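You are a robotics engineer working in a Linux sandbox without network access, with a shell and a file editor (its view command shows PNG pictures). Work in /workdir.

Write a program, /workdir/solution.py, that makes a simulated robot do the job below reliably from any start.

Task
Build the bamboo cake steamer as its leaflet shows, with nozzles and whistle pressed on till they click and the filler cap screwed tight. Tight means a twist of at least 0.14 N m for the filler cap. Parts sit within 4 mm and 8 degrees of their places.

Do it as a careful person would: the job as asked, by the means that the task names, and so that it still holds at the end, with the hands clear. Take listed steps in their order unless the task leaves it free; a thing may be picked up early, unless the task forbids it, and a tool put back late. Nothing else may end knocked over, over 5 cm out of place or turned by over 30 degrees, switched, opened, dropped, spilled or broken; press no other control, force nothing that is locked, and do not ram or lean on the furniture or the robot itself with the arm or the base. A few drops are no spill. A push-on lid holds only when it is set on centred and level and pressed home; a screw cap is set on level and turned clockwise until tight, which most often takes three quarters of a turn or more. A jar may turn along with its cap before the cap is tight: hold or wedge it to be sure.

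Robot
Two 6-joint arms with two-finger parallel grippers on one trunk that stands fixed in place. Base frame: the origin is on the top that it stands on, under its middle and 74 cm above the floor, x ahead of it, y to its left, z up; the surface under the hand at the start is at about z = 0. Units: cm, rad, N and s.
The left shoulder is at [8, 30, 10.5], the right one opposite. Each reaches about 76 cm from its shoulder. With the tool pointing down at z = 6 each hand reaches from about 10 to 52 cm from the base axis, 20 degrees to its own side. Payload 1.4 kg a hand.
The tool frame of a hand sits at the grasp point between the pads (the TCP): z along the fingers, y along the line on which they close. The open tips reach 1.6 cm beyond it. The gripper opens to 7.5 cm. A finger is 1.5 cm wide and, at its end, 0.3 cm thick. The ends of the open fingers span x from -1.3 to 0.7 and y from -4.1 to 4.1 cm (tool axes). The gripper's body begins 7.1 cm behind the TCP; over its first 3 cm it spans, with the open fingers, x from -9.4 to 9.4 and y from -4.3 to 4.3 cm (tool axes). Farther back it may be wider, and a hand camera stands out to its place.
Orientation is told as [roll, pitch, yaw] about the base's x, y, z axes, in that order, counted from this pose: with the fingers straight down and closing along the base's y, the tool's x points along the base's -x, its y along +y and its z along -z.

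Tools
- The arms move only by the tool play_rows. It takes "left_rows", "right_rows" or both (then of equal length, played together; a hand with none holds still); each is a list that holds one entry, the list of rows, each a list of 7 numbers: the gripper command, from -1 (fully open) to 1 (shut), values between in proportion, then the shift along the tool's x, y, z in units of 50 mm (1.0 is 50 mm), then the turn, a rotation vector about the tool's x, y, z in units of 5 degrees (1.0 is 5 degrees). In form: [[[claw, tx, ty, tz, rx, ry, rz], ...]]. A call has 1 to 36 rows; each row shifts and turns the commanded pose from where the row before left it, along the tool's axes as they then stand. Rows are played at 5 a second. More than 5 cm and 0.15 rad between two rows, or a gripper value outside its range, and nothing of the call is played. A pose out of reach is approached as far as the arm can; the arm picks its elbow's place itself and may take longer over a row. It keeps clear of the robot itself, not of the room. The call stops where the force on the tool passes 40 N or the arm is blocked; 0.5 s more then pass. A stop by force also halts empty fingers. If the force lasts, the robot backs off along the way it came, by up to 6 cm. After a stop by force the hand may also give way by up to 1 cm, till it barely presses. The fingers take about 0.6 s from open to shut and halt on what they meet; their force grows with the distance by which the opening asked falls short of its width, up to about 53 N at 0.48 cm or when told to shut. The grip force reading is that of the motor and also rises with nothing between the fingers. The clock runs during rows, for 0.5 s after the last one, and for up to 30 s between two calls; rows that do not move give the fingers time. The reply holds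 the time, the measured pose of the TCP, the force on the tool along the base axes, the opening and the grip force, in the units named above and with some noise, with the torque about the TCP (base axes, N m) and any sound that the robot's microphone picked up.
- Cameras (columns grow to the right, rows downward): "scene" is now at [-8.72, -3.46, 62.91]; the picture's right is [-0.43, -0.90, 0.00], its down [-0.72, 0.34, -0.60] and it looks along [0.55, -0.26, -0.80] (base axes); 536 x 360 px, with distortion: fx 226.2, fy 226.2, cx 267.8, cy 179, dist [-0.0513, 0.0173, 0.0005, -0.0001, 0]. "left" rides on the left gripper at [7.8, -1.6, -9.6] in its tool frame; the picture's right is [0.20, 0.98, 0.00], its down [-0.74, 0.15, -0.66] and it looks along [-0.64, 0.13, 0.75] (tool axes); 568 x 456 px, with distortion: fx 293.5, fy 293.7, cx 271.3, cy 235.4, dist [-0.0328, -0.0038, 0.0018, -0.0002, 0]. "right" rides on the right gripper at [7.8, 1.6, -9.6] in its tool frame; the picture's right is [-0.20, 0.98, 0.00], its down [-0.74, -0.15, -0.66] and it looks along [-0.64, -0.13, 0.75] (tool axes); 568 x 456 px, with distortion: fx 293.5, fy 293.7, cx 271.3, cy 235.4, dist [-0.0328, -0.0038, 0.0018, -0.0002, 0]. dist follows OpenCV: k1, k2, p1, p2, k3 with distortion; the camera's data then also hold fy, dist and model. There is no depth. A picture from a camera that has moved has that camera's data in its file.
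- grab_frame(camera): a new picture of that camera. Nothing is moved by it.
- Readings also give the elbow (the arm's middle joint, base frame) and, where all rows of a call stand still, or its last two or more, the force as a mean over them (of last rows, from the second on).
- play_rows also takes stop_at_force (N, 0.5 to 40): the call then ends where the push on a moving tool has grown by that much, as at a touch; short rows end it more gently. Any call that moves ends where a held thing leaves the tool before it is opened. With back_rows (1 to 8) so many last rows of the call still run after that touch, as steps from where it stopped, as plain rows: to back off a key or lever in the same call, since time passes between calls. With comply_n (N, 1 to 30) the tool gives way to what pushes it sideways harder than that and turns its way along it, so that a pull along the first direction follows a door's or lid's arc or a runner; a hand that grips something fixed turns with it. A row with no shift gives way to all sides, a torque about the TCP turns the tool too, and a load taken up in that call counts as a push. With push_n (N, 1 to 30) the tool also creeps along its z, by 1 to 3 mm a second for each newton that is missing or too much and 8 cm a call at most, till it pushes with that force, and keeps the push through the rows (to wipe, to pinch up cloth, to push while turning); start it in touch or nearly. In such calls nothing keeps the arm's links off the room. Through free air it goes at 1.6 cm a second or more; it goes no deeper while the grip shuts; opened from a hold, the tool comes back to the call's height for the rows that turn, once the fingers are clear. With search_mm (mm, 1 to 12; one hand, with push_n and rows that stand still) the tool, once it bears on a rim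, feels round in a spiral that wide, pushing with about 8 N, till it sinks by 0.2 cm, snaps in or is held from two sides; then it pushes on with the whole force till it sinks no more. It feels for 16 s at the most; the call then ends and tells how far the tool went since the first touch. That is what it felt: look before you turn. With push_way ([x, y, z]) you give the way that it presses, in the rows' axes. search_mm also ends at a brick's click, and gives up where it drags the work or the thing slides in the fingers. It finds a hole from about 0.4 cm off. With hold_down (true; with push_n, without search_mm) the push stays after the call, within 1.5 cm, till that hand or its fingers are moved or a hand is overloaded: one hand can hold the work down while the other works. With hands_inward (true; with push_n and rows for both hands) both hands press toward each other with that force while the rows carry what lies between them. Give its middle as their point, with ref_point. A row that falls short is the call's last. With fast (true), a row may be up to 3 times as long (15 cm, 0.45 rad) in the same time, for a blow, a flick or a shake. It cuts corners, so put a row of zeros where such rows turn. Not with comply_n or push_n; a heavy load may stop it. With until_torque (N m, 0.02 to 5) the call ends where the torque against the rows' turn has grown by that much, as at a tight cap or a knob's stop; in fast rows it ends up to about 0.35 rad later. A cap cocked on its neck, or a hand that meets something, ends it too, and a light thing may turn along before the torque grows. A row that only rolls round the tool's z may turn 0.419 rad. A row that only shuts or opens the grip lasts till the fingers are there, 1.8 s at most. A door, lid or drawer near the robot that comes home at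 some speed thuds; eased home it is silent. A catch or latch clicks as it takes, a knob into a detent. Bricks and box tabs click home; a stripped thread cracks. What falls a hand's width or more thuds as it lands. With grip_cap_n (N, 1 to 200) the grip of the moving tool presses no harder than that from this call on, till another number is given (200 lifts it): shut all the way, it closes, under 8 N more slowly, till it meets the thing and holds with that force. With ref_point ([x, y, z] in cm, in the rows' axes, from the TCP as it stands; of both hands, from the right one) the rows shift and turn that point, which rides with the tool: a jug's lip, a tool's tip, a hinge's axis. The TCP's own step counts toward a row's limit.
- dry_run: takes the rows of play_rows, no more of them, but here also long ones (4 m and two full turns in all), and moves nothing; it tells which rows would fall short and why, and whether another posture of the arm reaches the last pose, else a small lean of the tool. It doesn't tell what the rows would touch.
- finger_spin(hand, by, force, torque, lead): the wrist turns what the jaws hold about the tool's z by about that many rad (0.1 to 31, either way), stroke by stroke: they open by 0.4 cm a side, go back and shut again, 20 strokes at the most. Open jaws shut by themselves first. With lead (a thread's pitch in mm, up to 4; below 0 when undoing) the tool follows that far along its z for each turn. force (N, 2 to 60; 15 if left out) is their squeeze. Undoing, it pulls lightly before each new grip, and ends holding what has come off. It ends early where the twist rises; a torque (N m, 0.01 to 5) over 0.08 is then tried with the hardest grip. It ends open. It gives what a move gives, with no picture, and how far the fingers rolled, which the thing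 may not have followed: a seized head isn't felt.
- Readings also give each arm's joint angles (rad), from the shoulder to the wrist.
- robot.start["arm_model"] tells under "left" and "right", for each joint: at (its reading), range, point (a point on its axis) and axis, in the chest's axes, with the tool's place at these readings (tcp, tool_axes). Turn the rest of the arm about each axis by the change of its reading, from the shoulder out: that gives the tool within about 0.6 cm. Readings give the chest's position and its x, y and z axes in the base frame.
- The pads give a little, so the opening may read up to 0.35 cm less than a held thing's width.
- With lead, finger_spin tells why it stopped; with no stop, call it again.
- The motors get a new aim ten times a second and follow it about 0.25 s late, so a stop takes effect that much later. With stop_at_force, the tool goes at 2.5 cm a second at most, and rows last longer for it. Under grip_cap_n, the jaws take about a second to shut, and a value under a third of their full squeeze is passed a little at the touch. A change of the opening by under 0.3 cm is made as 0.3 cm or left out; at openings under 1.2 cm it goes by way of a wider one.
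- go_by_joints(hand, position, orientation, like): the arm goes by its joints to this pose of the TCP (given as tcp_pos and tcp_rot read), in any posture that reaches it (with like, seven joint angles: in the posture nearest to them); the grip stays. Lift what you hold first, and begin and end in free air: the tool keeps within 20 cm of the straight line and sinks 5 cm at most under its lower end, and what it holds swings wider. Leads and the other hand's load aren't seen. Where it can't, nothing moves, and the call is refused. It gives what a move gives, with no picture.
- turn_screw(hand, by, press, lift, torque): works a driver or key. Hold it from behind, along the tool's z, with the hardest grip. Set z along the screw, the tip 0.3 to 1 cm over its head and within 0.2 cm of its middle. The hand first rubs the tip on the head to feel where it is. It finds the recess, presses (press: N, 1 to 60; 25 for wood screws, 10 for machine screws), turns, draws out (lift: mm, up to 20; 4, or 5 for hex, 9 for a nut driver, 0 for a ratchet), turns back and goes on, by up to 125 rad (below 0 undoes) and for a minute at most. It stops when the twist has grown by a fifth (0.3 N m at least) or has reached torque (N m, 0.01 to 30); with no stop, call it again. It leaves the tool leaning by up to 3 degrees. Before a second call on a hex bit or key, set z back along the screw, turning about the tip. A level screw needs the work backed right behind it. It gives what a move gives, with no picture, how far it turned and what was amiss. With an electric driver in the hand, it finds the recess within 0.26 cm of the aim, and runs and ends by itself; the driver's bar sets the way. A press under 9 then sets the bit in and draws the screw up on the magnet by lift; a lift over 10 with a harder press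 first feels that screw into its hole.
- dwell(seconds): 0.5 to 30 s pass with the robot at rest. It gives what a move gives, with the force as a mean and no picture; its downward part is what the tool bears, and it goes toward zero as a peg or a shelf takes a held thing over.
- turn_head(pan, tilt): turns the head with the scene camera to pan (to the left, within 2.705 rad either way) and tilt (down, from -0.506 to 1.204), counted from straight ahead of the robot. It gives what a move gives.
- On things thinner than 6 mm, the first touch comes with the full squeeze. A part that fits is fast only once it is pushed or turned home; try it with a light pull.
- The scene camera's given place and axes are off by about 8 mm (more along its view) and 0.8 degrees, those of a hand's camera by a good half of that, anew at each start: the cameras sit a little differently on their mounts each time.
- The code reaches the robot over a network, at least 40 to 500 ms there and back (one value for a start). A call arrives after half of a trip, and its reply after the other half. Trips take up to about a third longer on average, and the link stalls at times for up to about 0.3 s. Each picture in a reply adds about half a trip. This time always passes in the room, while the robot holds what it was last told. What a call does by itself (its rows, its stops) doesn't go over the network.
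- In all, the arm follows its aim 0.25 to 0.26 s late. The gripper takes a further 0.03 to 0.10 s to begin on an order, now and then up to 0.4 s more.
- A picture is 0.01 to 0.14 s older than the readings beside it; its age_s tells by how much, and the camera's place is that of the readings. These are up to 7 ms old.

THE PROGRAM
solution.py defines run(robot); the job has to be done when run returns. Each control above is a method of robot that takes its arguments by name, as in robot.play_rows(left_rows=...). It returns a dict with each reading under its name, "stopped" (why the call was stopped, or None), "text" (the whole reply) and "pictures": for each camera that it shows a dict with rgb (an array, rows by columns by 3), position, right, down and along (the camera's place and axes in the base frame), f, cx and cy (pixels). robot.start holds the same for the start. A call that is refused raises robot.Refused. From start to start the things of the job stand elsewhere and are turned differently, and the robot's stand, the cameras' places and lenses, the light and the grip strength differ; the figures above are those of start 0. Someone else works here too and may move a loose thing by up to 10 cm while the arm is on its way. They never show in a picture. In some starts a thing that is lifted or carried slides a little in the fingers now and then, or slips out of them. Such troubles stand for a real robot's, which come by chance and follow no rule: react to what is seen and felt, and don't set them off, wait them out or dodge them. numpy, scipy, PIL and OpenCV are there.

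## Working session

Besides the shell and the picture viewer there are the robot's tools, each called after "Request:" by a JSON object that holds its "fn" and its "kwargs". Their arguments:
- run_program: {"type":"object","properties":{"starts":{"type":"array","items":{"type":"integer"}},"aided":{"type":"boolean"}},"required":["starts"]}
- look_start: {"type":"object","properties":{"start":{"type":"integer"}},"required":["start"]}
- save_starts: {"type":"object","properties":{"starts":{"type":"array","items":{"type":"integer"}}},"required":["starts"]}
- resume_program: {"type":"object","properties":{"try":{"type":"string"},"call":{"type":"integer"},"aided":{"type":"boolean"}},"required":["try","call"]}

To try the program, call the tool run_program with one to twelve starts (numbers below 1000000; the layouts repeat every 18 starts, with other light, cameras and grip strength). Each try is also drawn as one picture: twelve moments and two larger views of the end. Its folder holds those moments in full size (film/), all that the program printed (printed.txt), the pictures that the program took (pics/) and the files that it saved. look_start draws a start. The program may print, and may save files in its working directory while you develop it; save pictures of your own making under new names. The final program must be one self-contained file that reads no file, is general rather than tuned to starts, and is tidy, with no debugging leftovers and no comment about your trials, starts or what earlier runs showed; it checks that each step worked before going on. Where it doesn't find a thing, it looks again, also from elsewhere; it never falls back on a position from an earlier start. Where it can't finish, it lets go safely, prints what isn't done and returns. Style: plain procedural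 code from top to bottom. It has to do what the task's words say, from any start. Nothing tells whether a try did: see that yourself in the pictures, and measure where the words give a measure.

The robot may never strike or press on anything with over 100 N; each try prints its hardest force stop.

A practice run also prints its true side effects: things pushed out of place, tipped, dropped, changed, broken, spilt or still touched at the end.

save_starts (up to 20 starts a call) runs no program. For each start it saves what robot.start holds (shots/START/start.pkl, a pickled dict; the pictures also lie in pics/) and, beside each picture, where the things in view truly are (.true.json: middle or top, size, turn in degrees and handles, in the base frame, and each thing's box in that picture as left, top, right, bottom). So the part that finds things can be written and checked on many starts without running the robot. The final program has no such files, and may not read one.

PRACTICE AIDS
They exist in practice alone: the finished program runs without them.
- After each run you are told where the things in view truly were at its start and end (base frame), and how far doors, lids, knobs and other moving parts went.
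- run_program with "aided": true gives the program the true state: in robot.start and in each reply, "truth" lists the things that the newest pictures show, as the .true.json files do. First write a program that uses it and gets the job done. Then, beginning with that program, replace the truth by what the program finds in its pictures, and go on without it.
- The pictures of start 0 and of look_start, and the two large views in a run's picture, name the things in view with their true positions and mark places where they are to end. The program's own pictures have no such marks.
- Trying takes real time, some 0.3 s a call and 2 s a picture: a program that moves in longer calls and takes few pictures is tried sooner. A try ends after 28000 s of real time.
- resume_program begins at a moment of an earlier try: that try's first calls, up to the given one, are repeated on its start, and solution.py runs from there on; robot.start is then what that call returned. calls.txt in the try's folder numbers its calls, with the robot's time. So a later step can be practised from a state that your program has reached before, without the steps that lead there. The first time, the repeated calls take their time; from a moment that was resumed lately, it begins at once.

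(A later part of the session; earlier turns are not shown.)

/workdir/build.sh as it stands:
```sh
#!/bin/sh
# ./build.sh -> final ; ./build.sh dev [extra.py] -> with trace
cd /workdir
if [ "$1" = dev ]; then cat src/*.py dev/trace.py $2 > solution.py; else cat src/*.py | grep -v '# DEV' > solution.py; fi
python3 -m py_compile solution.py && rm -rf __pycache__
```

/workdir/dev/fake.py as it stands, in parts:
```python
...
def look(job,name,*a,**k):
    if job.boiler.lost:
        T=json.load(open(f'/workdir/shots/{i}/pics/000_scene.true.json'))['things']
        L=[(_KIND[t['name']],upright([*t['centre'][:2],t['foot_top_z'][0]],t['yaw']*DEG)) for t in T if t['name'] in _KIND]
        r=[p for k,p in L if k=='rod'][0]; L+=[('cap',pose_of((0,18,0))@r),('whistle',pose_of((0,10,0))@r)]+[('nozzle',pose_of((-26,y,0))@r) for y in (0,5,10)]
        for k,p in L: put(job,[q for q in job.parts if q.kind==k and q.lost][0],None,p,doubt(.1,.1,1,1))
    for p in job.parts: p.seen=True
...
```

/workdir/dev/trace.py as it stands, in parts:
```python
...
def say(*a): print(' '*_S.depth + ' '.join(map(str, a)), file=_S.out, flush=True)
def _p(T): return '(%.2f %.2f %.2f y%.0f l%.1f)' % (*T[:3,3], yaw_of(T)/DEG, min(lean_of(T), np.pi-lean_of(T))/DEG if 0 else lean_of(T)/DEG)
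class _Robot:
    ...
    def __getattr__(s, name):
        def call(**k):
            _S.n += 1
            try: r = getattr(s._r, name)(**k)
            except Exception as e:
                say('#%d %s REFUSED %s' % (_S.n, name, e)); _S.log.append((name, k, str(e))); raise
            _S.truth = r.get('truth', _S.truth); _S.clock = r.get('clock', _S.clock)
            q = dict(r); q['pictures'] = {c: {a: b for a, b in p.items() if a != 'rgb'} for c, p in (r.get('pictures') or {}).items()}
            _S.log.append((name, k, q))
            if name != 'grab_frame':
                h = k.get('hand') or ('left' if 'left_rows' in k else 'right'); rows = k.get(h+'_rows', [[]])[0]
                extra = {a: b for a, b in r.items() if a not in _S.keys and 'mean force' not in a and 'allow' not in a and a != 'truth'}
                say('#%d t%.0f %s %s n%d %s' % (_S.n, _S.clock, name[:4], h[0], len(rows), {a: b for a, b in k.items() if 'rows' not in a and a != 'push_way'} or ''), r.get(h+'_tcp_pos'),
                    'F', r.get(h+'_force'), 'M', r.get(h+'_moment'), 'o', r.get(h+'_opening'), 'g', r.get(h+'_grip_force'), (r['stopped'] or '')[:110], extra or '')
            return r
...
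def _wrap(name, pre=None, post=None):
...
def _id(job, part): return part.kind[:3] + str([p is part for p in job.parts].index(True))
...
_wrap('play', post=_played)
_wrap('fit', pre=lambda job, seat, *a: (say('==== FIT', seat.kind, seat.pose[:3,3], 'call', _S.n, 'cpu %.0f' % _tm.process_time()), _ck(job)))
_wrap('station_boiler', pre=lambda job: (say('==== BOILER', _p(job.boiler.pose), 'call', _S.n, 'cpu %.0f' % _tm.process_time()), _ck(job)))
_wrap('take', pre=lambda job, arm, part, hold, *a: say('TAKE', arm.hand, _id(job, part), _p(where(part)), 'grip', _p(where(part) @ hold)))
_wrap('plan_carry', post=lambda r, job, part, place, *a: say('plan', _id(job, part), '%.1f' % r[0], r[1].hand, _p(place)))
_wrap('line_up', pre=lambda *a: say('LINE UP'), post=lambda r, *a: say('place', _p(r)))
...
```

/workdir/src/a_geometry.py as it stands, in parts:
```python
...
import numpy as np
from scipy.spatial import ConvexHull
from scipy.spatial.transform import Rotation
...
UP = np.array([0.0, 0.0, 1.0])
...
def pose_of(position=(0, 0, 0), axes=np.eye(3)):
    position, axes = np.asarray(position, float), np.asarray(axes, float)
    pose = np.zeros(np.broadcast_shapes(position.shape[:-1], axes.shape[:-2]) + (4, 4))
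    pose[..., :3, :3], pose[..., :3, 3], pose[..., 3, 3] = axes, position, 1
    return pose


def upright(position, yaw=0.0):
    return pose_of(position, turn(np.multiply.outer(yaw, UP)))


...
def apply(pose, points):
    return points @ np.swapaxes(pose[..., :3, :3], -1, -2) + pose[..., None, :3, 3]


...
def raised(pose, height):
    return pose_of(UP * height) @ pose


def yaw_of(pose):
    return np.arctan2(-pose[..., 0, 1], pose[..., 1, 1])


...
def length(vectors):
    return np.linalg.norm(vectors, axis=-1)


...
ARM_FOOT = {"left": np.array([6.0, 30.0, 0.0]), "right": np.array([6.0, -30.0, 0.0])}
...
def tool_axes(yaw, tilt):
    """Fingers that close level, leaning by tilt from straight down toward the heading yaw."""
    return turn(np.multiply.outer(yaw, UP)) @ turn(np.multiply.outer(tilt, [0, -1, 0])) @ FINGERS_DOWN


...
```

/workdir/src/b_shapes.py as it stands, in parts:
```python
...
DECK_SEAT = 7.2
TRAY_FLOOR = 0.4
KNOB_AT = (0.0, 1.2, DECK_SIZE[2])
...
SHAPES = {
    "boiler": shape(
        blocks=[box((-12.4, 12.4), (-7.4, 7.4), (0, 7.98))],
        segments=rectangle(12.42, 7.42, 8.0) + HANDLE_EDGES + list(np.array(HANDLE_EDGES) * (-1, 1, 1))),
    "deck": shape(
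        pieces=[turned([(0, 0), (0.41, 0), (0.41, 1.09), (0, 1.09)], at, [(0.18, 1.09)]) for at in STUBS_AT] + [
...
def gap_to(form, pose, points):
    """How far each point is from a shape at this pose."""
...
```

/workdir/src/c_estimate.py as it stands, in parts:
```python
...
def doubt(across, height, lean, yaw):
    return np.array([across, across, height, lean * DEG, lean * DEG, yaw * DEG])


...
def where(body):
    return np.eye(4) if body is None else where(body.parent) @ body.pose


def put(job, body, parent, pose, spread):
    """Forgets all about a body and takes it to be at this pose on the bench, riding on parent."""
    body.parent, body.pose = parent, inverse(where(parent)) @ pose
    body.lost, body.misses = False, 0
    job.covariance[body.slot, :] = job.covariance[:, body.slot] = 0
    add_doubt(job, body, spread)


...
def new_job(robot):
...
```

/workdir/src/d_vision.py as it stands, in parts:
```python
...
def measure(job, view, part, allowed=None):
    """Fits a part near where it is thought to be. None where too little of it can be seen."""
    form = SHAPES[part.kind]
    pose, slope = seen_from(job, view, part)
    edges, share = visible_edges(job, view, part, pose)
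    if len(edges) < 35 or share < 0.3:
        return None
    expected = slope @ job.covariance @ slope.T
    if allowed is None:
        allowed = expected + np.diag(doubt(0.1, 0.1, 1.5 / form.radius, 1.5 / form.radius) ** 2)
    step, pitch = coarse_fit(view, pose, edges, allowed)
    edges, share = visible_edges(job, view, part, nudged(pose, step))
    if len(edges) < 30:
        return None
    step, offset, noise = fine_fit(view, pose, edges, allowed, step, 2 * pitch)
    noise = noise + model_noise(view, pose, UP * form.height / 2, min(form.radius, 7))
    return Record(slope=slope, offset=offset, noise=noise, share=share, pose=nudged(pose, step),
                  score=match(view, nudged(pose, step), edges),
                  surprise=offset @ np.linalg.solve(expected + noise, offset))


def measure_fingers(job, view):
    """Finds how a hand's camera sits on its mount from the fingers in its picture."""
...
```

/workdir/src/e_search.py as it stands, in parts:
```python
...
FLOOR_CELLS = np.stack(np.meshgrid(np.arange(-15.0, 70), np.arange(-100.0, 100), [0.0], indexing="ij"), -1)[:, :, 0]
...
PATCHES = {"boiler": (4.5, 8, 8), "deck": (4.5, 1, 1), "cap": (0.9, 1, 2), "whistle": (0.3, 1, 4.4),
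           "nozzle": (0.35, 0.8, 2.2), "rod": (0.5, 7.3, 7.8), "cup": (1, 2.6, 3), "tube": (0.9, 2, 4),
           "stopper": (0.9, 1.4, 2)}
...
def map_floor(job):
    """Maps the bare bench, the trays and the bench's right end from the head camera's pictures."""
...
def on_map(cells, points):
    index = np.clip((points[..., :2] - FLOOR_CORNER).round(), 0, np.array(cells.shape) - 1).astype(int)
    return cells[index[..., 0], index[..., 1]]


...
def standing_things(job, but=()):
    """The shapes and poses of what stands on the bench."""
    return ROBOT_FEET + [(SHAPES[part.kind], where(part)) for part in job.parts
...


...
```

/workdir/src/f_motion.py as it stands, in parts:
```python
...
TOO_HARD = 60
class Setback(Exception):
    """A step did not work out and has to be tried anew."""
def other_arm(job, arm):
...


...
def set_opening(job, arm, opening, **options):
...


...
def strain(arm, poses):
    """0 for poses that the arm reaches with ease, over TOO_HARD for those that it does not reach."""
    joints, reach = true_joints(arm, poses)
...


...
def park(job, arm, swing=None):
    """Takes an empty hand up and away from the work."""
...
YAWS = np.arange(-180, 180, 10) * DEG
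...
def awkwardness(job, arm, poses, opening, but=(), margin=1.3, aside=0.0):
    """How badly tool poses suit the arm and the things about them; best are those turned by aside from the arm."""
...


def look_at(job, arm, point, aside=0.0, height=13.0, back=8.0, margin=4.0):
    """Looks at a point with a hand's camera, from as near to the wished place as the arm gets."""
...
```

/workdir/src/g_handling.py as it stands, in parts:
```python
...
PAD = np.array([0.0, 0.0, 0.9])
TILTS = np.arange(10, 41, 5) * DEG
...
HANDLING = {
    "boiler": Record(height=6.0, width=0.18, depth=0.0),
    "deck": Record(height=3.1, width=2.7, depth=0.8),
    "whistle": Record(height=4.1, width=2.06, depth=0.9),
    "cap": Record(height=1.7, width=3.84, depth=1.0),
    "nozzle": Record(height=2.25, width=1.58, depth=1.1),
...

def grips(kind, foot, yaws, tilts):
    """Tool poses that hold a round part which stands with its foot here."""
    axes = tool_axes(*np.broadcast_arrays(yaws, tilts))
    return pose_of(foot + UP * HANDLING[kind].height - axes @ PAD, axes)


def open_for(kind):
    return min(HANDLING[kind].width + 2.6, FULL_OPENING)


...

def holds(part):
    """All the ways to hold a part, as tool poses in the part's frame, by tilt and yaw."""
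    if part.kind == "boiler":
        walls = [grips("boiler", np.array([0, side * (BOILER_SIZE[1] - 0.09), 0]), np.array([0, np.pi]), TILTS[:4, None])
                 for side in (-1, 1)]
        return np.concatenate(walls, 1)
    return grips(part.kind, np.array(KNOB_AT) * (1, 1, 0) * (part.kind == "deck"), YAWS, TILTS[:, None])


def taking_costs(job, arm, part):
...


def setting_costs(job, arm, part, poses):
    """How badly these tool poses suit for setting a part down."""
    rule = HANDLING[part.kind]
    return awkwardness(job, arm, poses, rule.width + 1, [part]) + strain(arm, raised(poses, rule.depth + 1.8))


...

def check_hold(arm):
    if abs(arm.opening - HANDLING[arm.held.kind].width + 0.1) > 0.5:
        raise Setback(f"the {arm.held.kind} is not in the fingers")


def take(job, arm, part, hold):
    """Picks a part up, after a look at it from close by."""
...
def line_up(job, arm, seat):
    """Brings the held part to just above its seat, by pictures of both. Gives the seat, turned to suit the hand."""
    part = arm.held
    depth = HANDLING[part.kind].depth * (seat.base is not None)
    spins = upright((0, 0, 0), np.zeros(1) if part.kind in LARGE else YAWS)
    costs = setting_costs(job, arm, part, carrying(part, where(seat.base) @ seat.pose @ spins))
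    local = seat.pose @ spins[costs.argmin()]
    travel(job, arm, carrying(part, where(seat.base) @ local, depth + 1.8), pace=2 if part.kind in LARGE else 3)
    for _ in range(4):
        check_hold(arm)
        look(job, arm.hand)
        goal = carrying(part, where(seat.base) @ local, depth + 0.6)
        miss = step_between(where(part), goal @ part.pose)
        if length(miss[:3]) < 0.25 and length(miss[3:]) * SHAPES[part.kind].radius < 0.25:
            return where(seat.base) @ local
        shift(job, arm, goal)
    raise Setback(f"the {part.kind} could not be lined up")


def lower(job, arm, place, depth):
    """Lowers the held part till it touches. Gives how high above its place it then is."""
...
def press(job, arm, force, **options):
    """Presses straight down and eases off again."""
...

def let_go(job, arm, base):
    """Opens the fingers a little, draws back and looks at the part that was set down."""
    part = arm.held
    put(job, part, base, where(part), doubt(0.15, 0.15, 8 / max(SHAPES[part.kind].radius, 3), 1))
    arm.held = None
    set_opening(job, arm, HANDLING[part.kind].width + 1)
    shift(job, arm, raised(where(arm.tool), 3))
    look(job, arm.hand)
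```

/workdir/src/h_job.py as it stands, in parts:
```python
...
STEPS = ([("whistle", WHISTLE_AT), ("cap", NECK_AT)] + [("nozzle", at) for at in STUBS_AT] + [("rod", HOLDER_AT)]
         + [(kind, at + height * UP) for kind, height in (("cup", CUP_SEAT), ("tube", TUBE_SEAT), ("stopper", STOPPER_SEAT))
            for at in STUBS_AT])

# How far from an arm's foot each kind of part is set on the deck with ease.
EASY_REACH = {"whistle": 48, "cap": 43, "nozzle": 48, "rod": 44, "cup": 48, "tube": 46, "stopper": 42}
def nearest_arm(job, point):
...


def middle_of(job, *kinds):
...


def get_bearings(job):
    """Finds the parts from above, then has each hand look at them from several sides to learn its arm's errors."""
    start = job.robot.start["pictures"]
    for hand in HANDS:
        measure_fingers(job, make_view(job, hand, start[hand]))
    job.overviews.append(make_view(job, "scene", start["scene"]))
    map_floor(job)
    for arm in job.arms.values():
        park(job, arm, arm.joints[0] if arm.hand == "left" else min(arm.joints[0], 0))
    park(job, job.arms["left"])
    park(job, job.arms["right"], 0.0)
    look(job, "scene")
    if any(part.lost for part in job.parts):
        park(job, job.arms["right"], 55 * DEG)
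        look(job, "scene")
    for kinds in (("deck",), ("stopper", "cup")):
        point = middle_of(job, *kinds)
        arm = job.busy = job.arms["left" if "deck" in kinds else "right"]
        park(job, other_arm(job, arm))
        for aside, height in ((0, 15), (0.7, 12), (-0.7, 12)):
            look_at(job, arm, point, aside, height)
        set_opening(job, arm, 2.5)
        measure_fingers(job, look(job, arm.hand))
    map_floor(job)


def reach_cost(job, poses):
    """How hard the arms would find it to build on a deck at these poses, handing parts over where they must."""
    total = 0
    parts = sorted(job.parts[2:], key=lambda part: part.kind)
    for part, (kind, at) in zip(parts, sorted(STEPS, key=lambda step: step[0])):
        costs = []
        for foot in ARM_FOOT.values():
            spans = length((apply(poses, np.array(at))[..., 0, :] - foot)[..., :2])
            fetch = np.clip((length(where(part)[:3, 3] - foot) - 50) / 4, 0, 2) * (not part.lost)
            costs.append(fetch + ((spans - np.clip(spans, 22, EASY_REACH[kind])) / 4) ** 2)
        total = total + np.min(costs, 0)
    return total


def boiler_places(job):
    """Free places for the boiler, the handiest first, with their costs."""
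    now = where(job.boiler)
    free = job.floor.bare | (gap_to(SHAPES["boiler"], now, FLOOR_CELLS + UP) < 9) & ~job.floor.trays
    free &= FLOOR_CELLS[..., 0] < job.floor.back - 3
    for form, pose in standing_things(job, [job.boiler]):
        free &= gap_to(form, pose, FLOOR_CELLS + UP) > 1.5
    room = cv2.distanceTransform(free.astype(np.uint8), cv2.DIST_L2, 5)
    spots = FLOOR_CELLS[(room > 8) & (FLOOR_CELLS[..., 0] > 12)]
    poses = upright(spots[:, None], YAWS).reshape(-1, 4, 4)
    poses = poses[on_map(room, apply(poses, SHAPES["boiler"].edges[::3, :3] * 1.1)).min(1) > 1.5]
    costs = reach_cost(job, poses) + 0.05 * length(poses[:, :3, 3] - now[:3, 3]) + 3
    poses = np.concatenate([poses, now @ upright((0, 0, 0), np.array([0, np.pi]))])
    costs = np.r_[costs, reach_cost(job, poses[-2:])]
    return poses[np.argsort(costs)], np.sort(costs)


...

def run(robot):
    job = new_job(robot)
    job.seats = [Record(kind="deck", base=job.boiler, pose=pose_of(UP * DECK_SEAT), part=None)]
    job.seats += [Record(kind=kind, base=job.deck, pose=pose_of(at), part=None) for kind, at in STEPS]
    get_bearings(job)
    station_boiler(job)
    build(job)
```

```bash
cd /workdir && python3 - <<'E'
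s=open('src/a_geometry.py').read()
s=s.replace("    return points @ np.swapaxes(","    return np.atleast_2d(points) @ np.swapaxes(")
open('src/a_geometry.py','w').write(s)
s=open('src/g_handling.py').read()
s=s.replace('''    "boiler": Record(height=6.0, width=0.18, depth=0.0),\n''','')
a=s.index('    if part.kind == "boiler":'); b=s.index('    return grips(part.kind')
s=s[:a]+s[b:]
a=s.index('def grips'); b=s.index('def open_for')
s=s[:a]+s[b:]
s=s.replace('''def holds(part):''','''def holds(kind):''').replace('''    return grips(part.kind, np.array(KNOB_AT) * (1, 1, 0) * (part.kind == "deck"), YAWS, TILTS[:, None])
''','''    axes = tool_axes(*np.meshgrid(YAWS, TILTS))
    middle = np.r_[KNOB_AT[:2] if kind == "deck" else (0, 0), HANDLING[kind].height]
    return pose_of(middle - axes @ PAD, axes)
''').replace("holds(part)","holds(part.kind)")
a=s.index('def setting_costs'); b=s.index('def check_hold')
s=s[:a]+'''def setting_costs(job, arm, kind, poses):
    """How badly these tool poses suit for setting a part down."""
    rule = HANDLING[kind]
    return awkwardness(job, arm, poses, rule.width + 1, [arm.held]) + strain(arm, raised(poses, rule.depth + 1.8))


'''+s[b:]
s=s.replace("setting_costs(job, arm, part, carrying","setting_costs(job, arm, part.kind, carrying")
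s=s.replace('''    put(job, part, base, where(part), doubt(0.15, 0.15, 8 / max(SHAPES[part.kind].radius, 3), 1))
''','''    spread = doubt(0.15, 0.15, 8 / max(SHAPES[part.kind].radius, 3), 1) if seat.base else doubt(0.2, 0.03, 0.1, 1)
    put(job, part, seat.base, where(part) if seat.base else seat.pose, spread)
''').replace("def let_go(job, arm, base)","def let_go(job, arm, seat)")
open('src/g_handling.py','w').write(s)

s=open('src/h_job.py').read()
a=s.index("    for kinds in ((\"deck\",)"); b=s.index('def reach_cost')
s=s[:a]+'''    for hand, subjects in (("left", ("deck", "boiler")), ("right", ("boiler", "stopper"))):
        arm = job.busy = job.arms[hand]
        park(job, other_arm(job, arm))
        for kind, aside in zip(np.repeat(subjects, 2), (0.0, 0.6, 0.6, -0.6)):
            point = middle_of(job, kind) + UP * PATCHES[kind][1]
            if length(point - ARM_FOOT[hand]) < 62:
                look_at(job, arm, point, aside)
        set_opening(job, arm, 2.5)
        measure_fingers(job, look(job, hand))
    map_floor(job)


def hunt(job, part):
    """Looks for a lost part: about where it was, from above, and then at ever more places on the bench."""
    hint = part.pose[:3, 3] * (1, 1, 0) if part.pose[:3, 3].any() else middle_of(job, part.kind, "stopper")
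    places = FLOOR_CELLS[5::15, 10::15].reshape(-1, 3)
    spans = np.min([length(places - foot) for foot in ARM_FOOT.values()], 0)
    places = places[on_map(job.floor.bench, places) & (spans > 12) & (spans < 58)]
    for count, point in enumerate([hint, *places[np.argsort(length(places - hint))]]):
        arm = job.busy = nearest_arm(job, point)
        park(job, other_arm(job, arm))
        look_at(job, arm, point, job.chance.uniform(-0.5, 0.5))
        if part.lost and count % 6 == 0:
            park(job, arm)
            look(job, "scene")
        if not part.lost:
            return
    raise Setback(f"a {part.kind} is nowhere to be seen")


'''+s[b:]
a=s.index('def boiler_places'); b=s.index('def run(')
s=s[:a]+'''def spare_place(job, part):
    """A free, level place within the reach of both arms."""
    level = [cv2.distanceTransform(cells.astype(np.uint8), cv2.DIST_L2, 5) for cells in (job.floor.bare, job.floor.trays)]
    spots = FLOOR_CELLS[np.maximum(*level) > SHAPES[part.kind].radius + 2.5]
    spots[:, 2] = TRAY_FLOOR * on_map(job.floor.trays, spots)
    room = np.min([gap_to(*thing, spots + UP) for thing in standing_things(job, [part])], 0)
    spans = np.array([length(spots - foot) for foot in ARM_FOOT.values()])
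    costs = np.sum((spans - np.clip(spans, 24, 38)) ** 2, 0) / 30 + np.clip(8 - room, 0, None) ** 2 + 9 * (spots[:, 0] < 9)
    return Record(base=None, pose=upright(spots[costs.argmin()], yaw_of(where(part))))


def plan(job, parts, seats):
    """Chooses the next part, its seat, the arm and the grip. No seat: the other arm has to take the part over."""
    kind, arms = parts[0].kind, list(job.arms.values())
    taking = np.array([[taking_costs(job, arm, part) + part.troubles * job.chance.uniform(0, 2, len(YAWS))
                        for part in parts] for arm in arms])
    setting = np.array([[setting_costs(job, arm, kind, where(seat.base) @ seat.pose @ holds(kind)) + seat.cost
                         for seat in seats] for arm in arms])
    if kind != "deck":
        setting = setting.min(-1, keepdims=True)
    direct = taking[:, :, None] + setting[:, None]
    relayed = taking[:, :, None] + setting[::-1].min((-1, -2), keepdims=True)[:, None] + HANDOVER
    costs = np.minimum(direct, relayed) + np.reshape([arm is not job.busy for arm in arms], (2, 1, 1, 1, 1))
    table = costs.min((0, 3, 4))
    part, seat = min(zip(*linear_sum_assignment(np.minimum(table, 3 * TOO_HARD))), key=lambda pair: table[pair])
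    if table[part, seat] > 2 * TOO_HARD:
        raise Setback(f"no arm gets the {kind} to its place")
    arm, tilt, yaw = np.unravel_index(costs[:, part, seat].argmin(), costs[:, part, seat].shape)
    choice = arm, part, seat, tilt, yaw
    job.cost = table[part, seat]  # DEV
    return arms[arm], parts[part], holds(kind)[tilt, yaw], seats[seat] if direct[choice] < relayed[choice] else None


def fit(job, seats):
    loose = [part for part in job.parts if part.kind == seats[0].kind and part.seat is None]
    if all(part.lost for part in loose):
        hunt(job, loose[0])
    if seats[0].kind == "deck":
        for seat in seats:
            seat.cost = reach_cost(job, where(seat.base) @ seat.pose)
    arm, part, hold, seat = plan(job, [part for part in loose if not part.lost], seats)
    take(job, arm, part, hold)
    target = seat or spare_place(job, part)
    place = line_up(job, arm, target)
    lower(job, arm, place, HANDLING[part.kind].depth * bool(seat))
    if seat and part.kind in ("whistle", "nozzle", "deck"):
        press(job, arm, 12 if part.kind == "deck" else 28)
    let_go(job, arm, target)
    if seat:
        part.seat, seat.part = seat, part


def build(job):
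    for kind in ORDER:
        for _ in range(12):
            if any(part.kind == kind and part.seat is None for part in job.parts):
                try:
                    fit(job, [seat for seat in job.seats if seat.kind == kind and seat.part is None])
                except Setback as setback:
                    print(setback)
                    if job.busy.held:
                        return


def run(robot):
    job = new_job(robot)
    job.seats = [Record(kind="deck", base=job.boiler, pose=upright(UP * DECK_SEAT, yaw), part=None) for yaw in (0, np.pi)]
    job.seats += [Record(kind=kind, base=job.deck, pose=pose_of(at), part=None, cost=0) for kind, at in STEPS]
    get_bearings(job)
    build(job)
'''
s=s.replace("# How far from an arm's foot",'''ORDER = ("deck", "whistle", "cap", "nozzle", "rod", "cup", "tube", "stopper")
HANDOVER = 8

# How far from an arm's foot''')
open('src/h_job.py','w').write(s)
s=open('src/a_geometry.py').read()
s=s.replace("from scipy.spatial import","from scipy.optimize import linear_sum_assignment\nfrom scipy.spatial import")
open('src/a_geometry.py','w').write(s)
s=open('src/d_vision.py').read()
s=s.replace('''    if allowed is None:
''','''    if allowed is None:
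        if np.sqrt(np.trace(expected[:2, :2])) > max(form.radius / 2, 1.5):
            return None
''')
open('src/d_vision.py','w').write(s)
s=open('dev/trace.py').read()
s=s.replace("say('==== FIT', seat.kind, seat.pose[:3,3], ","say('==== FIT', seat[0].kind, len(seat), ")
s=s.replace("_wrap('plan_carry'","_wrap('plan', post=lambda r, job, *a: say('plan %.1f' % job.cost, r[3] and _p(where(r[3].base) @ r[3].pose)))\n_wrap('hunt', pre=lambda job, part: say('HUNT', _id(job, part)))\n_wrap('plan_carry'")
s=s.replace("and a != 'truth'}","and a != 'truth' and not a.startswith('stopped')}").replace("(r['stopped'] or '')[:110]","(r['stopped'] or '').replace('the force on the tool changed by as much as was asked', 'TOUCH').split('; the commanded')[0]")
open('dev/trace.py','w').write(s)
E
./build.sh dev; for i in 0 1 3 7 8 9 14 17; do python3 dev/fake.py $i | uniq -c; echo -n "$i: "; grep -E "TAKE|plan" /tmp/out.txt | awk '/plan/{c=$2; r=($3=="None")?"*":""} /TAKE/{t=$NF; gsub(/[l)]/,"",t); printf "%s%s%s:%d(%d) ", substr($2,1,1),substr($3,1,3),r,c,180-t}'; echo; done
```

```text
0: rdec:4(20) rwhi:0(25) rcap:7(15) rnoz:7(15) rnoz:7(20) rnoz:7(15) rnoz:7(15) rrod:3(40) rcup:0(20) rcup:0(20) rcup:0(20) rcup:0(20) rtub:0(20) rtub:0(20) rtub:0(20) rtub:0(25) rsto:0(20) rsto:0(20) rsto:0(25) rsto:0(25) 
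1: ldec:11(20) rwhi:2(30) lcap:9(30) lnoz:7(25) lnoz:7(20) lnoz:8(30) lnoz:10(20) rrod*:9(20) lrod:1(20) lcup:0(20) lcup:0(20) lcup:0(20) rcup:1(25) ltub:1(20) ltub:0(20) ltub:0(20) ltub:11(15) lsto:0(20) lsto:1(30) rsto:3(35) lsto:4(40) 
3: ldec:8(20) rwhi:1(20) lcap:11(35) lnoz:7(15) lnoz:7(20) lnoz:8(30) rnoz:8(15) rrod:2(35) rcup:0(20) rcup:0(20) rcup:1(30) lcup:1(15) ltub:0(20) ltub:0(20) ltub:0(20) ltub:1(15) lsto:0(25) rsto:1(25) rsto:1(30) lsto:3(35) 
7: rdec:15(20) rwhi:0(25) rcap:7(15) rnoz:7(15) rnoz:7(20) rnoz:7(20) rnoz:7(15) rrod:3(40) rcup:0(20) rcup:0(20) rcup:0(20) rcup:0(15) rtub:0(20) rtub:0(20) rtub:1(30) rtub:3(40) rsto:0(20) rsto:0(20) rsto:0(20) rsto:0(25) 
8: rdec:10(20) rwhi:0(15) rcap:7(15) rnoz:7(20) rnoz:7(15) rnoz:7(25) rnoz:8(15) rrod:0(25) rcup:0(20) rcup:0(20) rcup:0(20) rcup:0(20) rtub:0(25) rtub:2(35) ltub:3(35) ltub:3(40) rsto:1(20) rsto:0(20) rsto:0(25) rsto:0(25) 
9: ldec:2(15) rwhi:1(20) rcap:7(15) rnoz:7(15) rnoz:9(10) lnoz:12(40) rnoz:34(15) rrod:0(20) rcup:0(20) rcup:0(20) rcup:0(15) lcup:1(15) ltub:0(20) ltub:0(20) ltub:0(20) ltub:0(20) rsto:1(20) rsto:0(20) rsto:0(25) rsto:2(35) 
14: ldec:19(20) lwhi:2(35) lcap:7(20) lnoz:7(20) lnoz:7(15) lnoz:8(30) lnoz:26(35) rrod*:9(20) lrod:1(25) lcup:0(20) lcup:0(25) lcup:0(20) rcup:1(15) ltub:1(20) ltub:0(20) ltub:0(20) ltub:0(20) lsto:0(20) lsto:0(20) rsto:1(25) lsto:3(35) 
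17: ldec:19(20) rwhi:2(30) lcap:10(35) lnoz:7(15) lnoz:7(20) lnoz:8(30) rnoz:12(40) rrod:3(40) lcup:1(20) lcup:0(25) lcup:0(20) rcup*:9(20) lcup:1(20) ltub:0(20) ltub:0(20) ltub:0(20) ltub:1(30) lsto:0(25) lsto:2(35) rsto*:9(20) lsto:1(20) rsto*:9(20) lsto:1(25) 
```

Request:
{"fn": "run_program", "kwargs": {"starts": [3,7], "aided": true}}

```text
start 3: the program ran to its end; ended at 174 s after 102 calls; force stops 0; side effects: putu nozzle2 is still touched; picture: runs/008_start3/film.png
truly, at the start (base frame, cm): steamer boiler middle [31.7, 12.3, 4.0], turned 92.0 degrees; steam deck middle [24.5, 44.4, 2.6], turned -94.0 degrees; sieve cup middle [32.3, -9.2, 2.0], turned -90.0 degrees; bamboo tube middle [40.3, 54.1, 3.5], turned -94.0 degrees; tube stopper middle [40.3, -9.2, 2.0], turned -90.0 degrees; sieve cup middle [32.3, -16.4, 2.0], turned -90.0 degrees; bamboo tube middle [39.7, 46.9, 3.5], turned -94.0 degrees; tube stopper middle [40.3, -16.4, 2.0], turned -90.0 degrees; sieve cup middle [32.3, -23.6, 2.0], turned -90.0 degrees; bamboo tube middle [39.2, 39.7, 3.5], turned -94.0 degrees; tube stopper middle [40.3, -23.6, 2.0], turned -90.0 degrees; sieve cup middle [32.3, -30.8, 2.0], turned -90.0 degrees; bamboo tube middle [45.1, 10.2, 3.1], turned -165.0 degrees; tube stopper middle [40.3, -30.8, 2.0], turned -90.0 degrees; push rod middle [48.1, -28.0, 4.5], turned -90.0 degrees; steam nozzle middle [18.9, -6.1, 1.6], turned 72.0 degrees
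truly, at the end (base frame, cm): steamer boiler middle [31.7, 12.3, 4.0], turned 92.0 degrees; steam deck middle [31.7, 12.3, 9.4], turned -88.0 degrees; sieve cup middle [32.3, -9.2, 2.0], turned -90.0 degrees; bamboo tube middle [40.3, 54.1, 3.5], turned -94.0 degrees; sieve cup middle [32.3, -16.4, 2.0], turned -90.0 degrees; bamboo tube middle [39.7, 46.9, 3.5], turned -94.0 degrees; tube stopper middle [40.3, -16.4, 2.0], turned -90.0 degrees; sieve cup middle [32.3, -23.6, 2.0], turned -90.0 degrees; bamboo tube middle [39.2, 39.7, 3.5], turned -94.0 degrees; tube stopper middle [40.3, -23.6, 2.0], turned -90.0 degrees; sieve cup middle [32.3, -30.8, 2.0], turned -90.0 degrees; tube stopper middle [40.3, -30.8, 2.0], turned -90.0 degrees; push rod middle [48.1, -28.0, 4.5], turned -90.0 degrees; steam nozzle middle [7.8, -7.0, 1.6], turned 70.0 degrees; steam nozzle middle [22.2, -21.1, 2.0], turned -92.0 degrees; steam nozzle middle [25.3, -30.8, 2.0], turned 90.0 degrees
the nozzle is not in the fingers

start 7: the program ran to its end; ended at 653 s after 367 calls; force stops 0; side effects: none; picture: runs/008_start7/film.png
truly, at the start (base frame, cm): steamer boiler middle [29.8, -24.2, 4.0], turned -9.0 degrees; steam deck middle [26.7, 5.2, 2.6], turned -83.0 degrees; sieve cup middle [28.4, -46.9, 2.0], turned 95.0 degrees; bamboo tube middle [40.2, 17.8, 3.5], turned -83.0 degrees; tube stopper middle [40.3, -49.2, 2.0], turned -90.0 degrees; sieve cup middle [9.1, -47.7, 1.6], turned -161.0 degrees; bamboo tube middle [41.1, 10.6, 3.5], turned -83.0 degrees; tube stopper middle [40.3, -56.4, 2.0], turned -90.0 degrees; sieve cup middle [16.8, -68.7, 1.6], turned -169.0 degrees; bamboo tube middle [42.0, 3.5, 3.5], turned -83.0 degrees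; tube stopper middle [40.3, -63.6, 2.0], turned -90.0 degrees; sieve cup middle [32.3, -70.8, 2.0], turned -90.0 degrees; bamboo tube middle [39.5, -4.1, 3.5], turned 123.0 degrees; tube stopper middle [40.3, -70.8, 2.0], turned -90.0 degrees; push rod middle [48.1, -68.0, 4.5], turned -90.0 degrees; steam nozzle middle [21.8, -50.4, 2.0], turned -30.0 degrees
truly, at the end (base frame, cm): steamer boiler middle [30.7, -31.2, 4.0], turned -10.0 degrees; steam deck middle [31.4, -15.8, 2.2], turned 170.0 degrees; sieve cup middle [44.8, -20.9, 2.4], turned 52.0 degrees; bamboo tube middle [4.0, -7.4, 1.9], turned 66.0 degrees; tube stopper middle [34.0, -21.0, 6.2], turned -166.0 degrees; sieve cup middle [28.5, -20.5, 3.7], turned -42.0 degrees; bamboo tube middle [37.8, -15.0, 3.0], turned 117.0 degrees; tube stopper middle [29.9, -22.0, 5.4], turned -44.0 degrees; sieve cup middle [33.9, -21.1, 4.3], turned -75.0 degrees; bamboo tube middle [49.1, -25.0, 1.9], turned -108.0 degrees; tube stopper middle [41.6, -23.9, 2.5], turned 89.0 degrees; sieve cup middle [16.0, -10.2, 1.9], turned -148.0 degrees; bamboo tube middle [24.0, -19.9, 6.7], turned 92.0 degrees; tube stopper middle [9.7, -11.1, 1.4], turned 91.0 degrees; push rod middle [23.8, -27.8, 4.7], turned -42.0 degrees; steam nozzle middle [16.3, -22.2, 1.0], turned 75.0 degrees
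```

```bash
cd /workdir; sed -n '/FIT deck/,$p' runs/008_start3/out.txt | grep -v "trail" | sed 's/lost: \[\]//; s/  */ /g' | cut -c1-230 | head -130
```

```text
==== FIT deck 2 call 28 cpu 10
 plan 11.9 (31.10 12.19 7.18 y-87 l0.0)
 TAKE left dec1 (23.94 44.33 0.41 y-93 l0.0) grip (24.83 44.28 4.35 y-3 l160.0)
 #29 t57 play r n8 [39.16, -30.35, 25.54] F [-0.2, 0.0, -0.9] M [-0.03, -0.01, 0.0] o 7.5 g 0.1 
 #30 t61 play l n17 [22.9, 45.46, 8.49] F [1.2, 0.3, -1.0] M [0.01, 0.06, 0.0] o 5.28 g 0.1 
 #31 LOOK left dec1:77/16 tub5:78/1 tub9:80/0 
 truth boi0 d[-0.45 -0.14 -0.03] z[0.0, 8.0] T0
 #32 t63 play l n5 [25.23, 44.96, 4.41] F [-0.2, 0.5, 0.3] M [-0.02, 0.01, 0.01] o 5.28 g 0.1 
 #33 t64 play l n2 [25.34, 44.89, 4.48] F [0.4, -0.4, -0.6] M [0.01, 0.01, -0.01] o 5.28 g 0.1 
 #34 t65 play l n3 [25.28, 44.89, 4.49] F [-0.3, -0.3, 0.7] M [0.01, 0.01, -0.01] o 2.68 g 55.8 
 #35 t66 play l n4 [25.23, 44.58, 7.59] F [-0.6, -0.4, -3.4] M [0.0, -0.06, 0.03] o 2.68 g 55.4 
 LINE UP
 #36 t73 play l n27 [32.6, 11.95, 13.52] F [0.3, -0.8, -4.4] M [-0.03, -0.03, 0.01] o 2.68 g 56.0 
 #37 LOOK left dec1:69/0 tub5:86/2 
 truth boi0 d[-0.43 -0.14 -0.03] z[0.0, 8.0] T0; dec1 d[-0.28 -0.27 0.11] z[9.1, 13.9] T1
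 #38 t74 play l n2 [32.68, 11.92, 12.56] F [0.3, 0.1, -4.1] M [0.02, -0.02, -0.05] o 2.68 g 55.8 
 #39 LOOK left dec1:68/0 tub5:83/0 
 truth boi0 d[-0.43 -0.14 -0.03] z[0.0, 8.0] T0; dec1 d[-0.39 -0.28 0.13] z[8.2, 12.7] T0
 place (31.27 12.16 7.17 y-88 l0.0)
 LOWER
 #40 t76 play l n2 [32.69, 11.84, 12.5] F [0.3, 0.2, -3.1] M [0.0, -0.04, 0.02] o 2.68 g 56.1 
 #41 t76 play l n2 [32.75, 11.93, 12.29] F [-0.3, 0.7, -4.0] M [-0.01, -0.04, -0.01] o 2.68 g 56.3 
 #42 t78 play l n7 {'stop_at_force': 4} [32.76, 11.91, 11.37] F [-1.6, 2.0, -0.5] M [-0.17, -0.02, -0.01] o 2.68 g 56.2 stopped in row 6 (left hand): TOUCH 
 lowered 0.15
 PRESS
 #43 t81 play l n10 {'push_n': 12} [32.77, 11.97, 11.31] F [-2.5, 0.2, 7.7] M [0.04, 0.01, 0.01] o 2.68 g 55.8 
 #44 t82 play l n3 [32.86, 11.93, 11.4] F [-1.3, 0.8, -3.0] M [-0.08, -0.06, -0.04] o 2.68 g 55.7 
 LET GO
 #45 t83 play l n3 [32.87, 11.86, 11.46] F [-0.5, 0.0, 0.8] M [0.02, 0.04, 0.02] o 3.68 g 0.0 
 #46 t85 play l n4 [32.96, 11.79, 14.47] F [-0.2, -0.3, 0.2] M [0.0, 0.0, -0.04] o 3.68 g 0.1 
 #47 LOOK left dec1:76/0 tub17:66/2 cap2:73/0 tub5:86/1 
 truth boi0 d[-0.39 -0.15 -0.04] z[0.0, 8.0] T0; dec1 d[-0.3 -0.08 0. ] z[7.2, 11.5] T0
 rel (0.07 -0.10 7.34 y-180 l0.1)
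==== FIT whistle 1 call 47 cpu 11
 plan 1.1 (36.01 2.38 8.33 y-88 l0.1)
 TAKE right whi4 (48.12 -18.25 0.40 y0 l0.0) grip (47.83 -18.36 5.34 y20 l160.0)
 #48 t90 play l n23 [12.96, 63.88, 27.41] F [0.0, 0.6, 1.2] M [-0.02, 0.01, 0.03] o 7.48 g 0.0 
 #49 t93 play r n10 [45.83, -19.26, 8.39] F [0.9, -0.2, -0.7] M [-0.02, 0.02, 0.0] o 4.7 g 0.1 
 #50 LOOK right sto14:81/2 sto18:76/0 cap2:67/1 rod3:67/3 whi4:76/0 
 truth boi0 d[-0.38 -0.13 -0.05] z[0.0, 8.0] T0; dec1 d[-0.29 -0.06 -0. ] z[7.2, 11.5] T0
 #51 t95 play r n5 [47.81, -18.54, 4.93] F [0.8, 0.2, 0.5] M [0.0, -0.01, -0.01] o 4.7 g 0.1 
 #52 t96 play r n3 [47.84, -18.53, 4.87] F [0.3, 1.0, 1.0] M [-0.03, 0.01, 0.03] o 1.92 g 55.7 
 #53 t98 play r n4 [48.02, -18.49, 7.82] F [-0.6, 0.1, -0.9] M [0.01, 0.0, 0.01] o 1.92 g 56.3 
 LINE UP
 #54 t101 play r n14 [36.34, 1.49, 15.49] F [-1.0, 0.0, -0.3] M [-0.01, 0.0, 0.0] o 1.92 g 55.9 
 #55 LOOK right dec1:72/2 sto18:74/2 whi4:60/1 cap2:72/0 
 truth boi0 d[-0.41 -0.11 -0.05] z[0.0, 8.0] T0; dec1 d[-0.35 -0.08 0. ] z[7.2, 11.5] T0
 #56 t103 play r n2 [36.28, 1.32, 14.18] F [1.8, 2.0, 0.1] M [0.0, 0.04, 0.01] o 1.92 g 55.9 
 #57 LOOK right dec1:70/2 sto18:76/0 whi4:61/0 cap2:72/0 
 truth boi0 d[-0.42 -0.12 -0.05] z[0.0, 8.0] T0; dec1 d[-0.37 -0.1 0. ] z[7.2, 11.5] T0
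 place (35.96 2.37 8.32 y22 l0.1)
 LOWER
 #58 t104 play r n2 [36.3, 1.35, 14.24] F [-0.8, 0.0, -1.0] M [0.01, 0.02, -0.02] o 1.92 g 56.0 
 #59 t106 play r n8 {'stop_at_force': 4} [36.3, 1.35, 13.06] F [-0.4, -0.2, -1.1] M [-0.02, 0.04, -0.01] o 1.92 g 56.2 stopped in row 7 (right hand): TOUCH 
 lowered 0.20
 PRESS
 #60 t109 play r n10 {'push_n': 28} [36.2, 1.28, 12.01] F [-4.1, -3.3, 25.1] M [-0.03, -0.05, -0.01] o 1.92 g 55.7 {'heard': 'snap'}
 #61 t110 play r n3 [36.24, 1.34, 12.63] F [-2.7, -3.3, 12.9] M [0.09, -0.05, 0.03] o 1.92 g 56.4 
 LET GO
 #62 t111 play r n3 [36.22, 1.26, 11.93] F [-0.4, 0.5, 1.2] M [0.0, 0.02, 0.0] o 3.02 g 0.0 
 #63 t112 play r n4 [36.48, 1.49, 14.86] F [-1.4, -1.9, 0.1] M [0.03, 0.0, 0.01] o 3.02 g 0.0 
 #64 LOOK right dec1:73/0 sto18:73/0 whi4:75/2 cap2:70/0 tub17:77/0 
 truth boi0 d[-0.42 -0.12 -0.05] z[0.0, 8.0] T0; dec1 d[-0.38 -0.11 0.01] z[7.2, 11.5] T0
 rel (10.00 4.22 0.96 y110 l0.4)
==== FIT cap 1 call 64 cpu 13
 plan 6.6 (34.96 20.88 8.32 y-88 l0.1)
 TAKE left cap2 (47.94 -10.11 0.40 y-0 l0.0) grip (47.49 -9.85 2.84 y-30 l145.0)
 #65 t116 play r n14 [39.32, -30.14, 26.03] F [-0.7, 1.4, -0.6] M [0.01, 0.0, -0.01] o 7.5 g 0.1 
 #66 t124 play l n34 [46.19, -9.37, 8.11] F [0.1, -0.4, 0.8] M [-0.01, 0.03, -0.03] o 6.4 g 0.1 
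 #67 LOOK left sto18:71/3 sto14:75/0 cap2:71/0 rod3:57/1 
 truth boi0 d[-0.41 -0.12 -0.06] z[0.0, 8.0] T0; dec1 d[-0.35 -0.08 0.01] z[7.2, 11.5] T0
 #68 t126 play l n5 [47.29, -10.75, 3.63] F [-0.7, 0.5, 0.3] M [0.02, 0.01, 0.0] o 6.4 g 0.1 
 #69 t127 play l n3 [47.41, -10.78, 3.54] F [-1.0, 0.5, 0.0] M [0.0, 0.0, 0.0] o 3.68 g 55.9 
 #70 t129 play l n4 [47.44, -10.68, 6.61] F [1.2, -1.7, -0.1] M [-0.01, -0.01, 0.0] o 3.68 g 55.8 
 LINE UP
 #71 t133 play l n19 [35.2, 20.94, 13.88] F [0.3, -0.8, 0.2] M [0.0, 0.0, 0.01] o 3.68 g 55.9 
 #72 LOOK left dec1:77/0 cap2:64/0 tub17:73/1 
 truth boi0 d[-0.42 -0.13 -0.06] z[0.0, 8.0] T0; dec1 d[-0.36 -0.08 -0. ] z[7.2, 11.5] T0
 #73 t135 play l n3 [35.13, 20.81, 12.52] F [-0.4, -0.5, -0.3] M [0.01, 0.04, 0.0] o 3.68 g 55.2 
 #74 LOOK left dec1:68/2 cap2:56/0 tub17:77/1 
 truth boi0 d[-0.42 -0.12 -0.06] z[0.0, 8.0] T0; dec1 d[-0.36 -0.09 -0. ] z[7.2, 11.5] T0
 place (34.98 20.89 8.31 y12 l0.0)
 LOWER
 #75 t136 play l n2 [35.05, 20.74, 12.22] F [0.6, 0.0, -0.8] M [-0.01, 0.02, -0.02] o 3.68 g 55.8 
 #76 t137 play l n8 {'stop_at_force': 4} [35.05, 20.7, 12.07] F [-0.5, -0.5, -0.2] M [0.03, 0.0, 0.05] o 3.68 g 55.6 stopped in row 3 (left hand): TOUCH 
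 lowered 1.13
 LET GO
 #77 t138 play l n3 [35.11, 20.78, 12.04] F [-0.3, -0.9, 0.2] M [0.01, 0.01, -0.04] o 4.88 g 0.1 
 #78 t140 play l n4 [35.23, 20.71, 14.94] F [-0.4, -0.1, -1.1] M [0.02, -0.02, 0.01] o 4.88 g 0.1 
 #79 LOOK left dec1:74/1 cap2:68/6 tub17:77/1 
 truth boi0 d[-0.42 -0.12 -0.06] z[0.0, 8.0] T0; dec1 d[-0.36 -0.09 -0. ] z[7.2, 11.5] T0
 rel (-8.57 3.84 1.82 y100 l0.5)
==== FIT nozzle 4 call 79 cpu 14
 plan 7.1 (27.59 15.37 8.31 y-88 l0.1)
 TAKE left noz19 (18.62 -6.39 0.01 y1 l0.0) grip (18.54 -6.17 3.13 y-69 l165.0)
 #80 t144 play l n15 [17.57, -4.75, 7.69] F [-0.2, 0.1, -0.4] M [-0.01, 0.01, -0.04] o 4.16 g 0.1 
 #81 LOOK left cup20:61/1 cup8:57/2 sto18:63/0 noz19:66/0 noz7:74/0 noz11:31/0 noz11:36/0 noz15:30/0 noz15:30/0 
 truth boi0 d[-0.43 -0.11 -0.06] z[0.0, 8.0] T0; dec1 d[-0.37 -0.06 -0.02] z[7.2, 11.5] T0
 #82 t146 play l n5 [18.23, -6.74, 3.76] F [-0.3, 0.5, -0.2] M [0.0, -0.01, 0.0] o 4.16 g 0.2 
 #83 t147 play l n2 [18.12, -6.91, 3.82] F [-0.3, 0.1, -0.5] M [0.05, 0.0, 0.02] o 4.16 g 0.0 
 #84 t149 play l n3 [18.09, -6.98, 3.81] F [0.4, 0.7, -0.6] M [-0.01, -0.04, -0.03] o 1.46 g 55.5 
 #85 t150 play l n4 [18.06, -6.82, 6.85] F [0.3, -0.6, -1.1] M [0.03, 0.01, 0.01] o 1.46 g 56.0 
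 LINE UP
 #86 t154 play l n16 [27.91, 15.22, 14.48] F [0.8, 0.5, 0.6] M [0.02, 0.0, 0.0] o 1.44 g 56.0 
 #87 LOOK left dec1:63/0 cap2:65/0 noz19:53/19 cup20:72/1 whi4:47/1 
 truth boi0 d[-0.43 -0.11 -0.06] z[0.0, 8.0] T0; dec1 d[-0.38 -0.07 -0.03] z[7.2, 11.5] T0; noz19 d[-0.75 0.07 0.54] z[10.5, 13.8] T1
 #88 t155 play l n2 [28.09, 15.0, 13.39] F [0.0, 0.3, -0.2] M [0.05, -0.02, -0.01] o 1.44 g 56.1 
 #89 LOOK left dec1:70/0 cap2:70/0 noz19:55/3 cup20:78/0 whi4:39/1 
 truth boi0 d[-0.44 -0.11 -0.06] z[0.0, 8.0] T0; dec1 d[-0.39 -0.07 -0.03] z[7.2, 11.5] T0; noz19 d[-0.79 0.11 0.46] z[9.5, 12.7] T1
 place (27.57 15.39 8.28 y32 l0.1)
 LOWER
 #90 t157 play l n2 [28.19, 14.99, 13.24] F [0.6, 0.0, -0.2] M [0.02, -0.01, -0.01] o 1.44 g 56.3 
 #91 t158 play l n2 [28.16, 14.94, 13.19] F [0.7, 0.3, 6.3] M [0.02, 0.06, -0.01] o 1.44 g 55.9 
 #92 t159 play l n8 {'stop_at_force': 4} [28.11, 14.99, 13.2] F [-1.2, 0.1, -1.2] M [0.0, -0.01, 0.03] o 1.44 g 56.1 stopped in row 2 (left hand): TOUCH 
 lowered 1.48
 PRESS
 #93 t161 play l n10 {'push_n': 28} [27.94, 15.11, 12.63] F [-1.7, 1.6, 26.8] M [0.17, 0.15, 0.05] o 1.44 g 55.5 
 #94 t162 play l n3 [28.18, 15.01, 13.19] F [-1.5, 0.4, -0.1] M [0.01, 0.04, 0.0] o 1.44 g 56.7 
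 LET GO
 #95 t164 play l n3 [28.24, 14.97, 13.18] F [-0.2, 0.7, -0.8] M [-0.02, 0.01, -0.03] o 2.54 g 0.0 
 #96 t165 play l n4 [28.25, 14.97, 16.14] F [-0.2, 0.3, -0.4] M [-0.01, 0.01, -0.01] o 2.54 g 0.2 
 #97 LOOK left dec1:71/0 cap2:64/0 noz19:59/7 cup20:72/0 whi4:43/0 
 truth boi0 d[-0.44 -0.11 -0.06] z[0.0, 8.0] T0; dec1 d[-0.39 -0.07 -0.03] z[7.2, 11.5] T0; noz19 d[-0.61 -0.02 0.4 ] z[9.0, 12.6] T9
 rel (-3.37 -3.68 2.35 y120 l4.3)
==== FIT nozzle 3 call 97 cpu 17
 plan 7.5 (27.29 21.99 8.27 y-88 l0.1)
 TAKE left noz11 (22.08 -21.30 0.40 y0 l0.0) grip (21.95 -20.94 3.47 y-70 l155.0)
 #98 t170 play l n17 [20.56, -19.74, 8.28] F [-0.6, 0.5, -0.2] M [0.01, -0.01, 0.01] o 4.14 g 0.0 
 #99 LOOK left cup12:75/4 cup8:63/1 cup16:46/2 sto14:67/0 sto10:58/0 noz11:66/0 sto6:33/0 sto6:37/0 noz15:47/1 rod3:60/0 
 truth boi0 d[-0.44 -0.11 -0.07] z[0.0, 8.0] T0; dec1 d[-0.39 -0.06 -0.04] z[7.2, 11.5] T0; noz19 d[-0.61 -0.02 0.39] z[9.0, 12.6] T9
```

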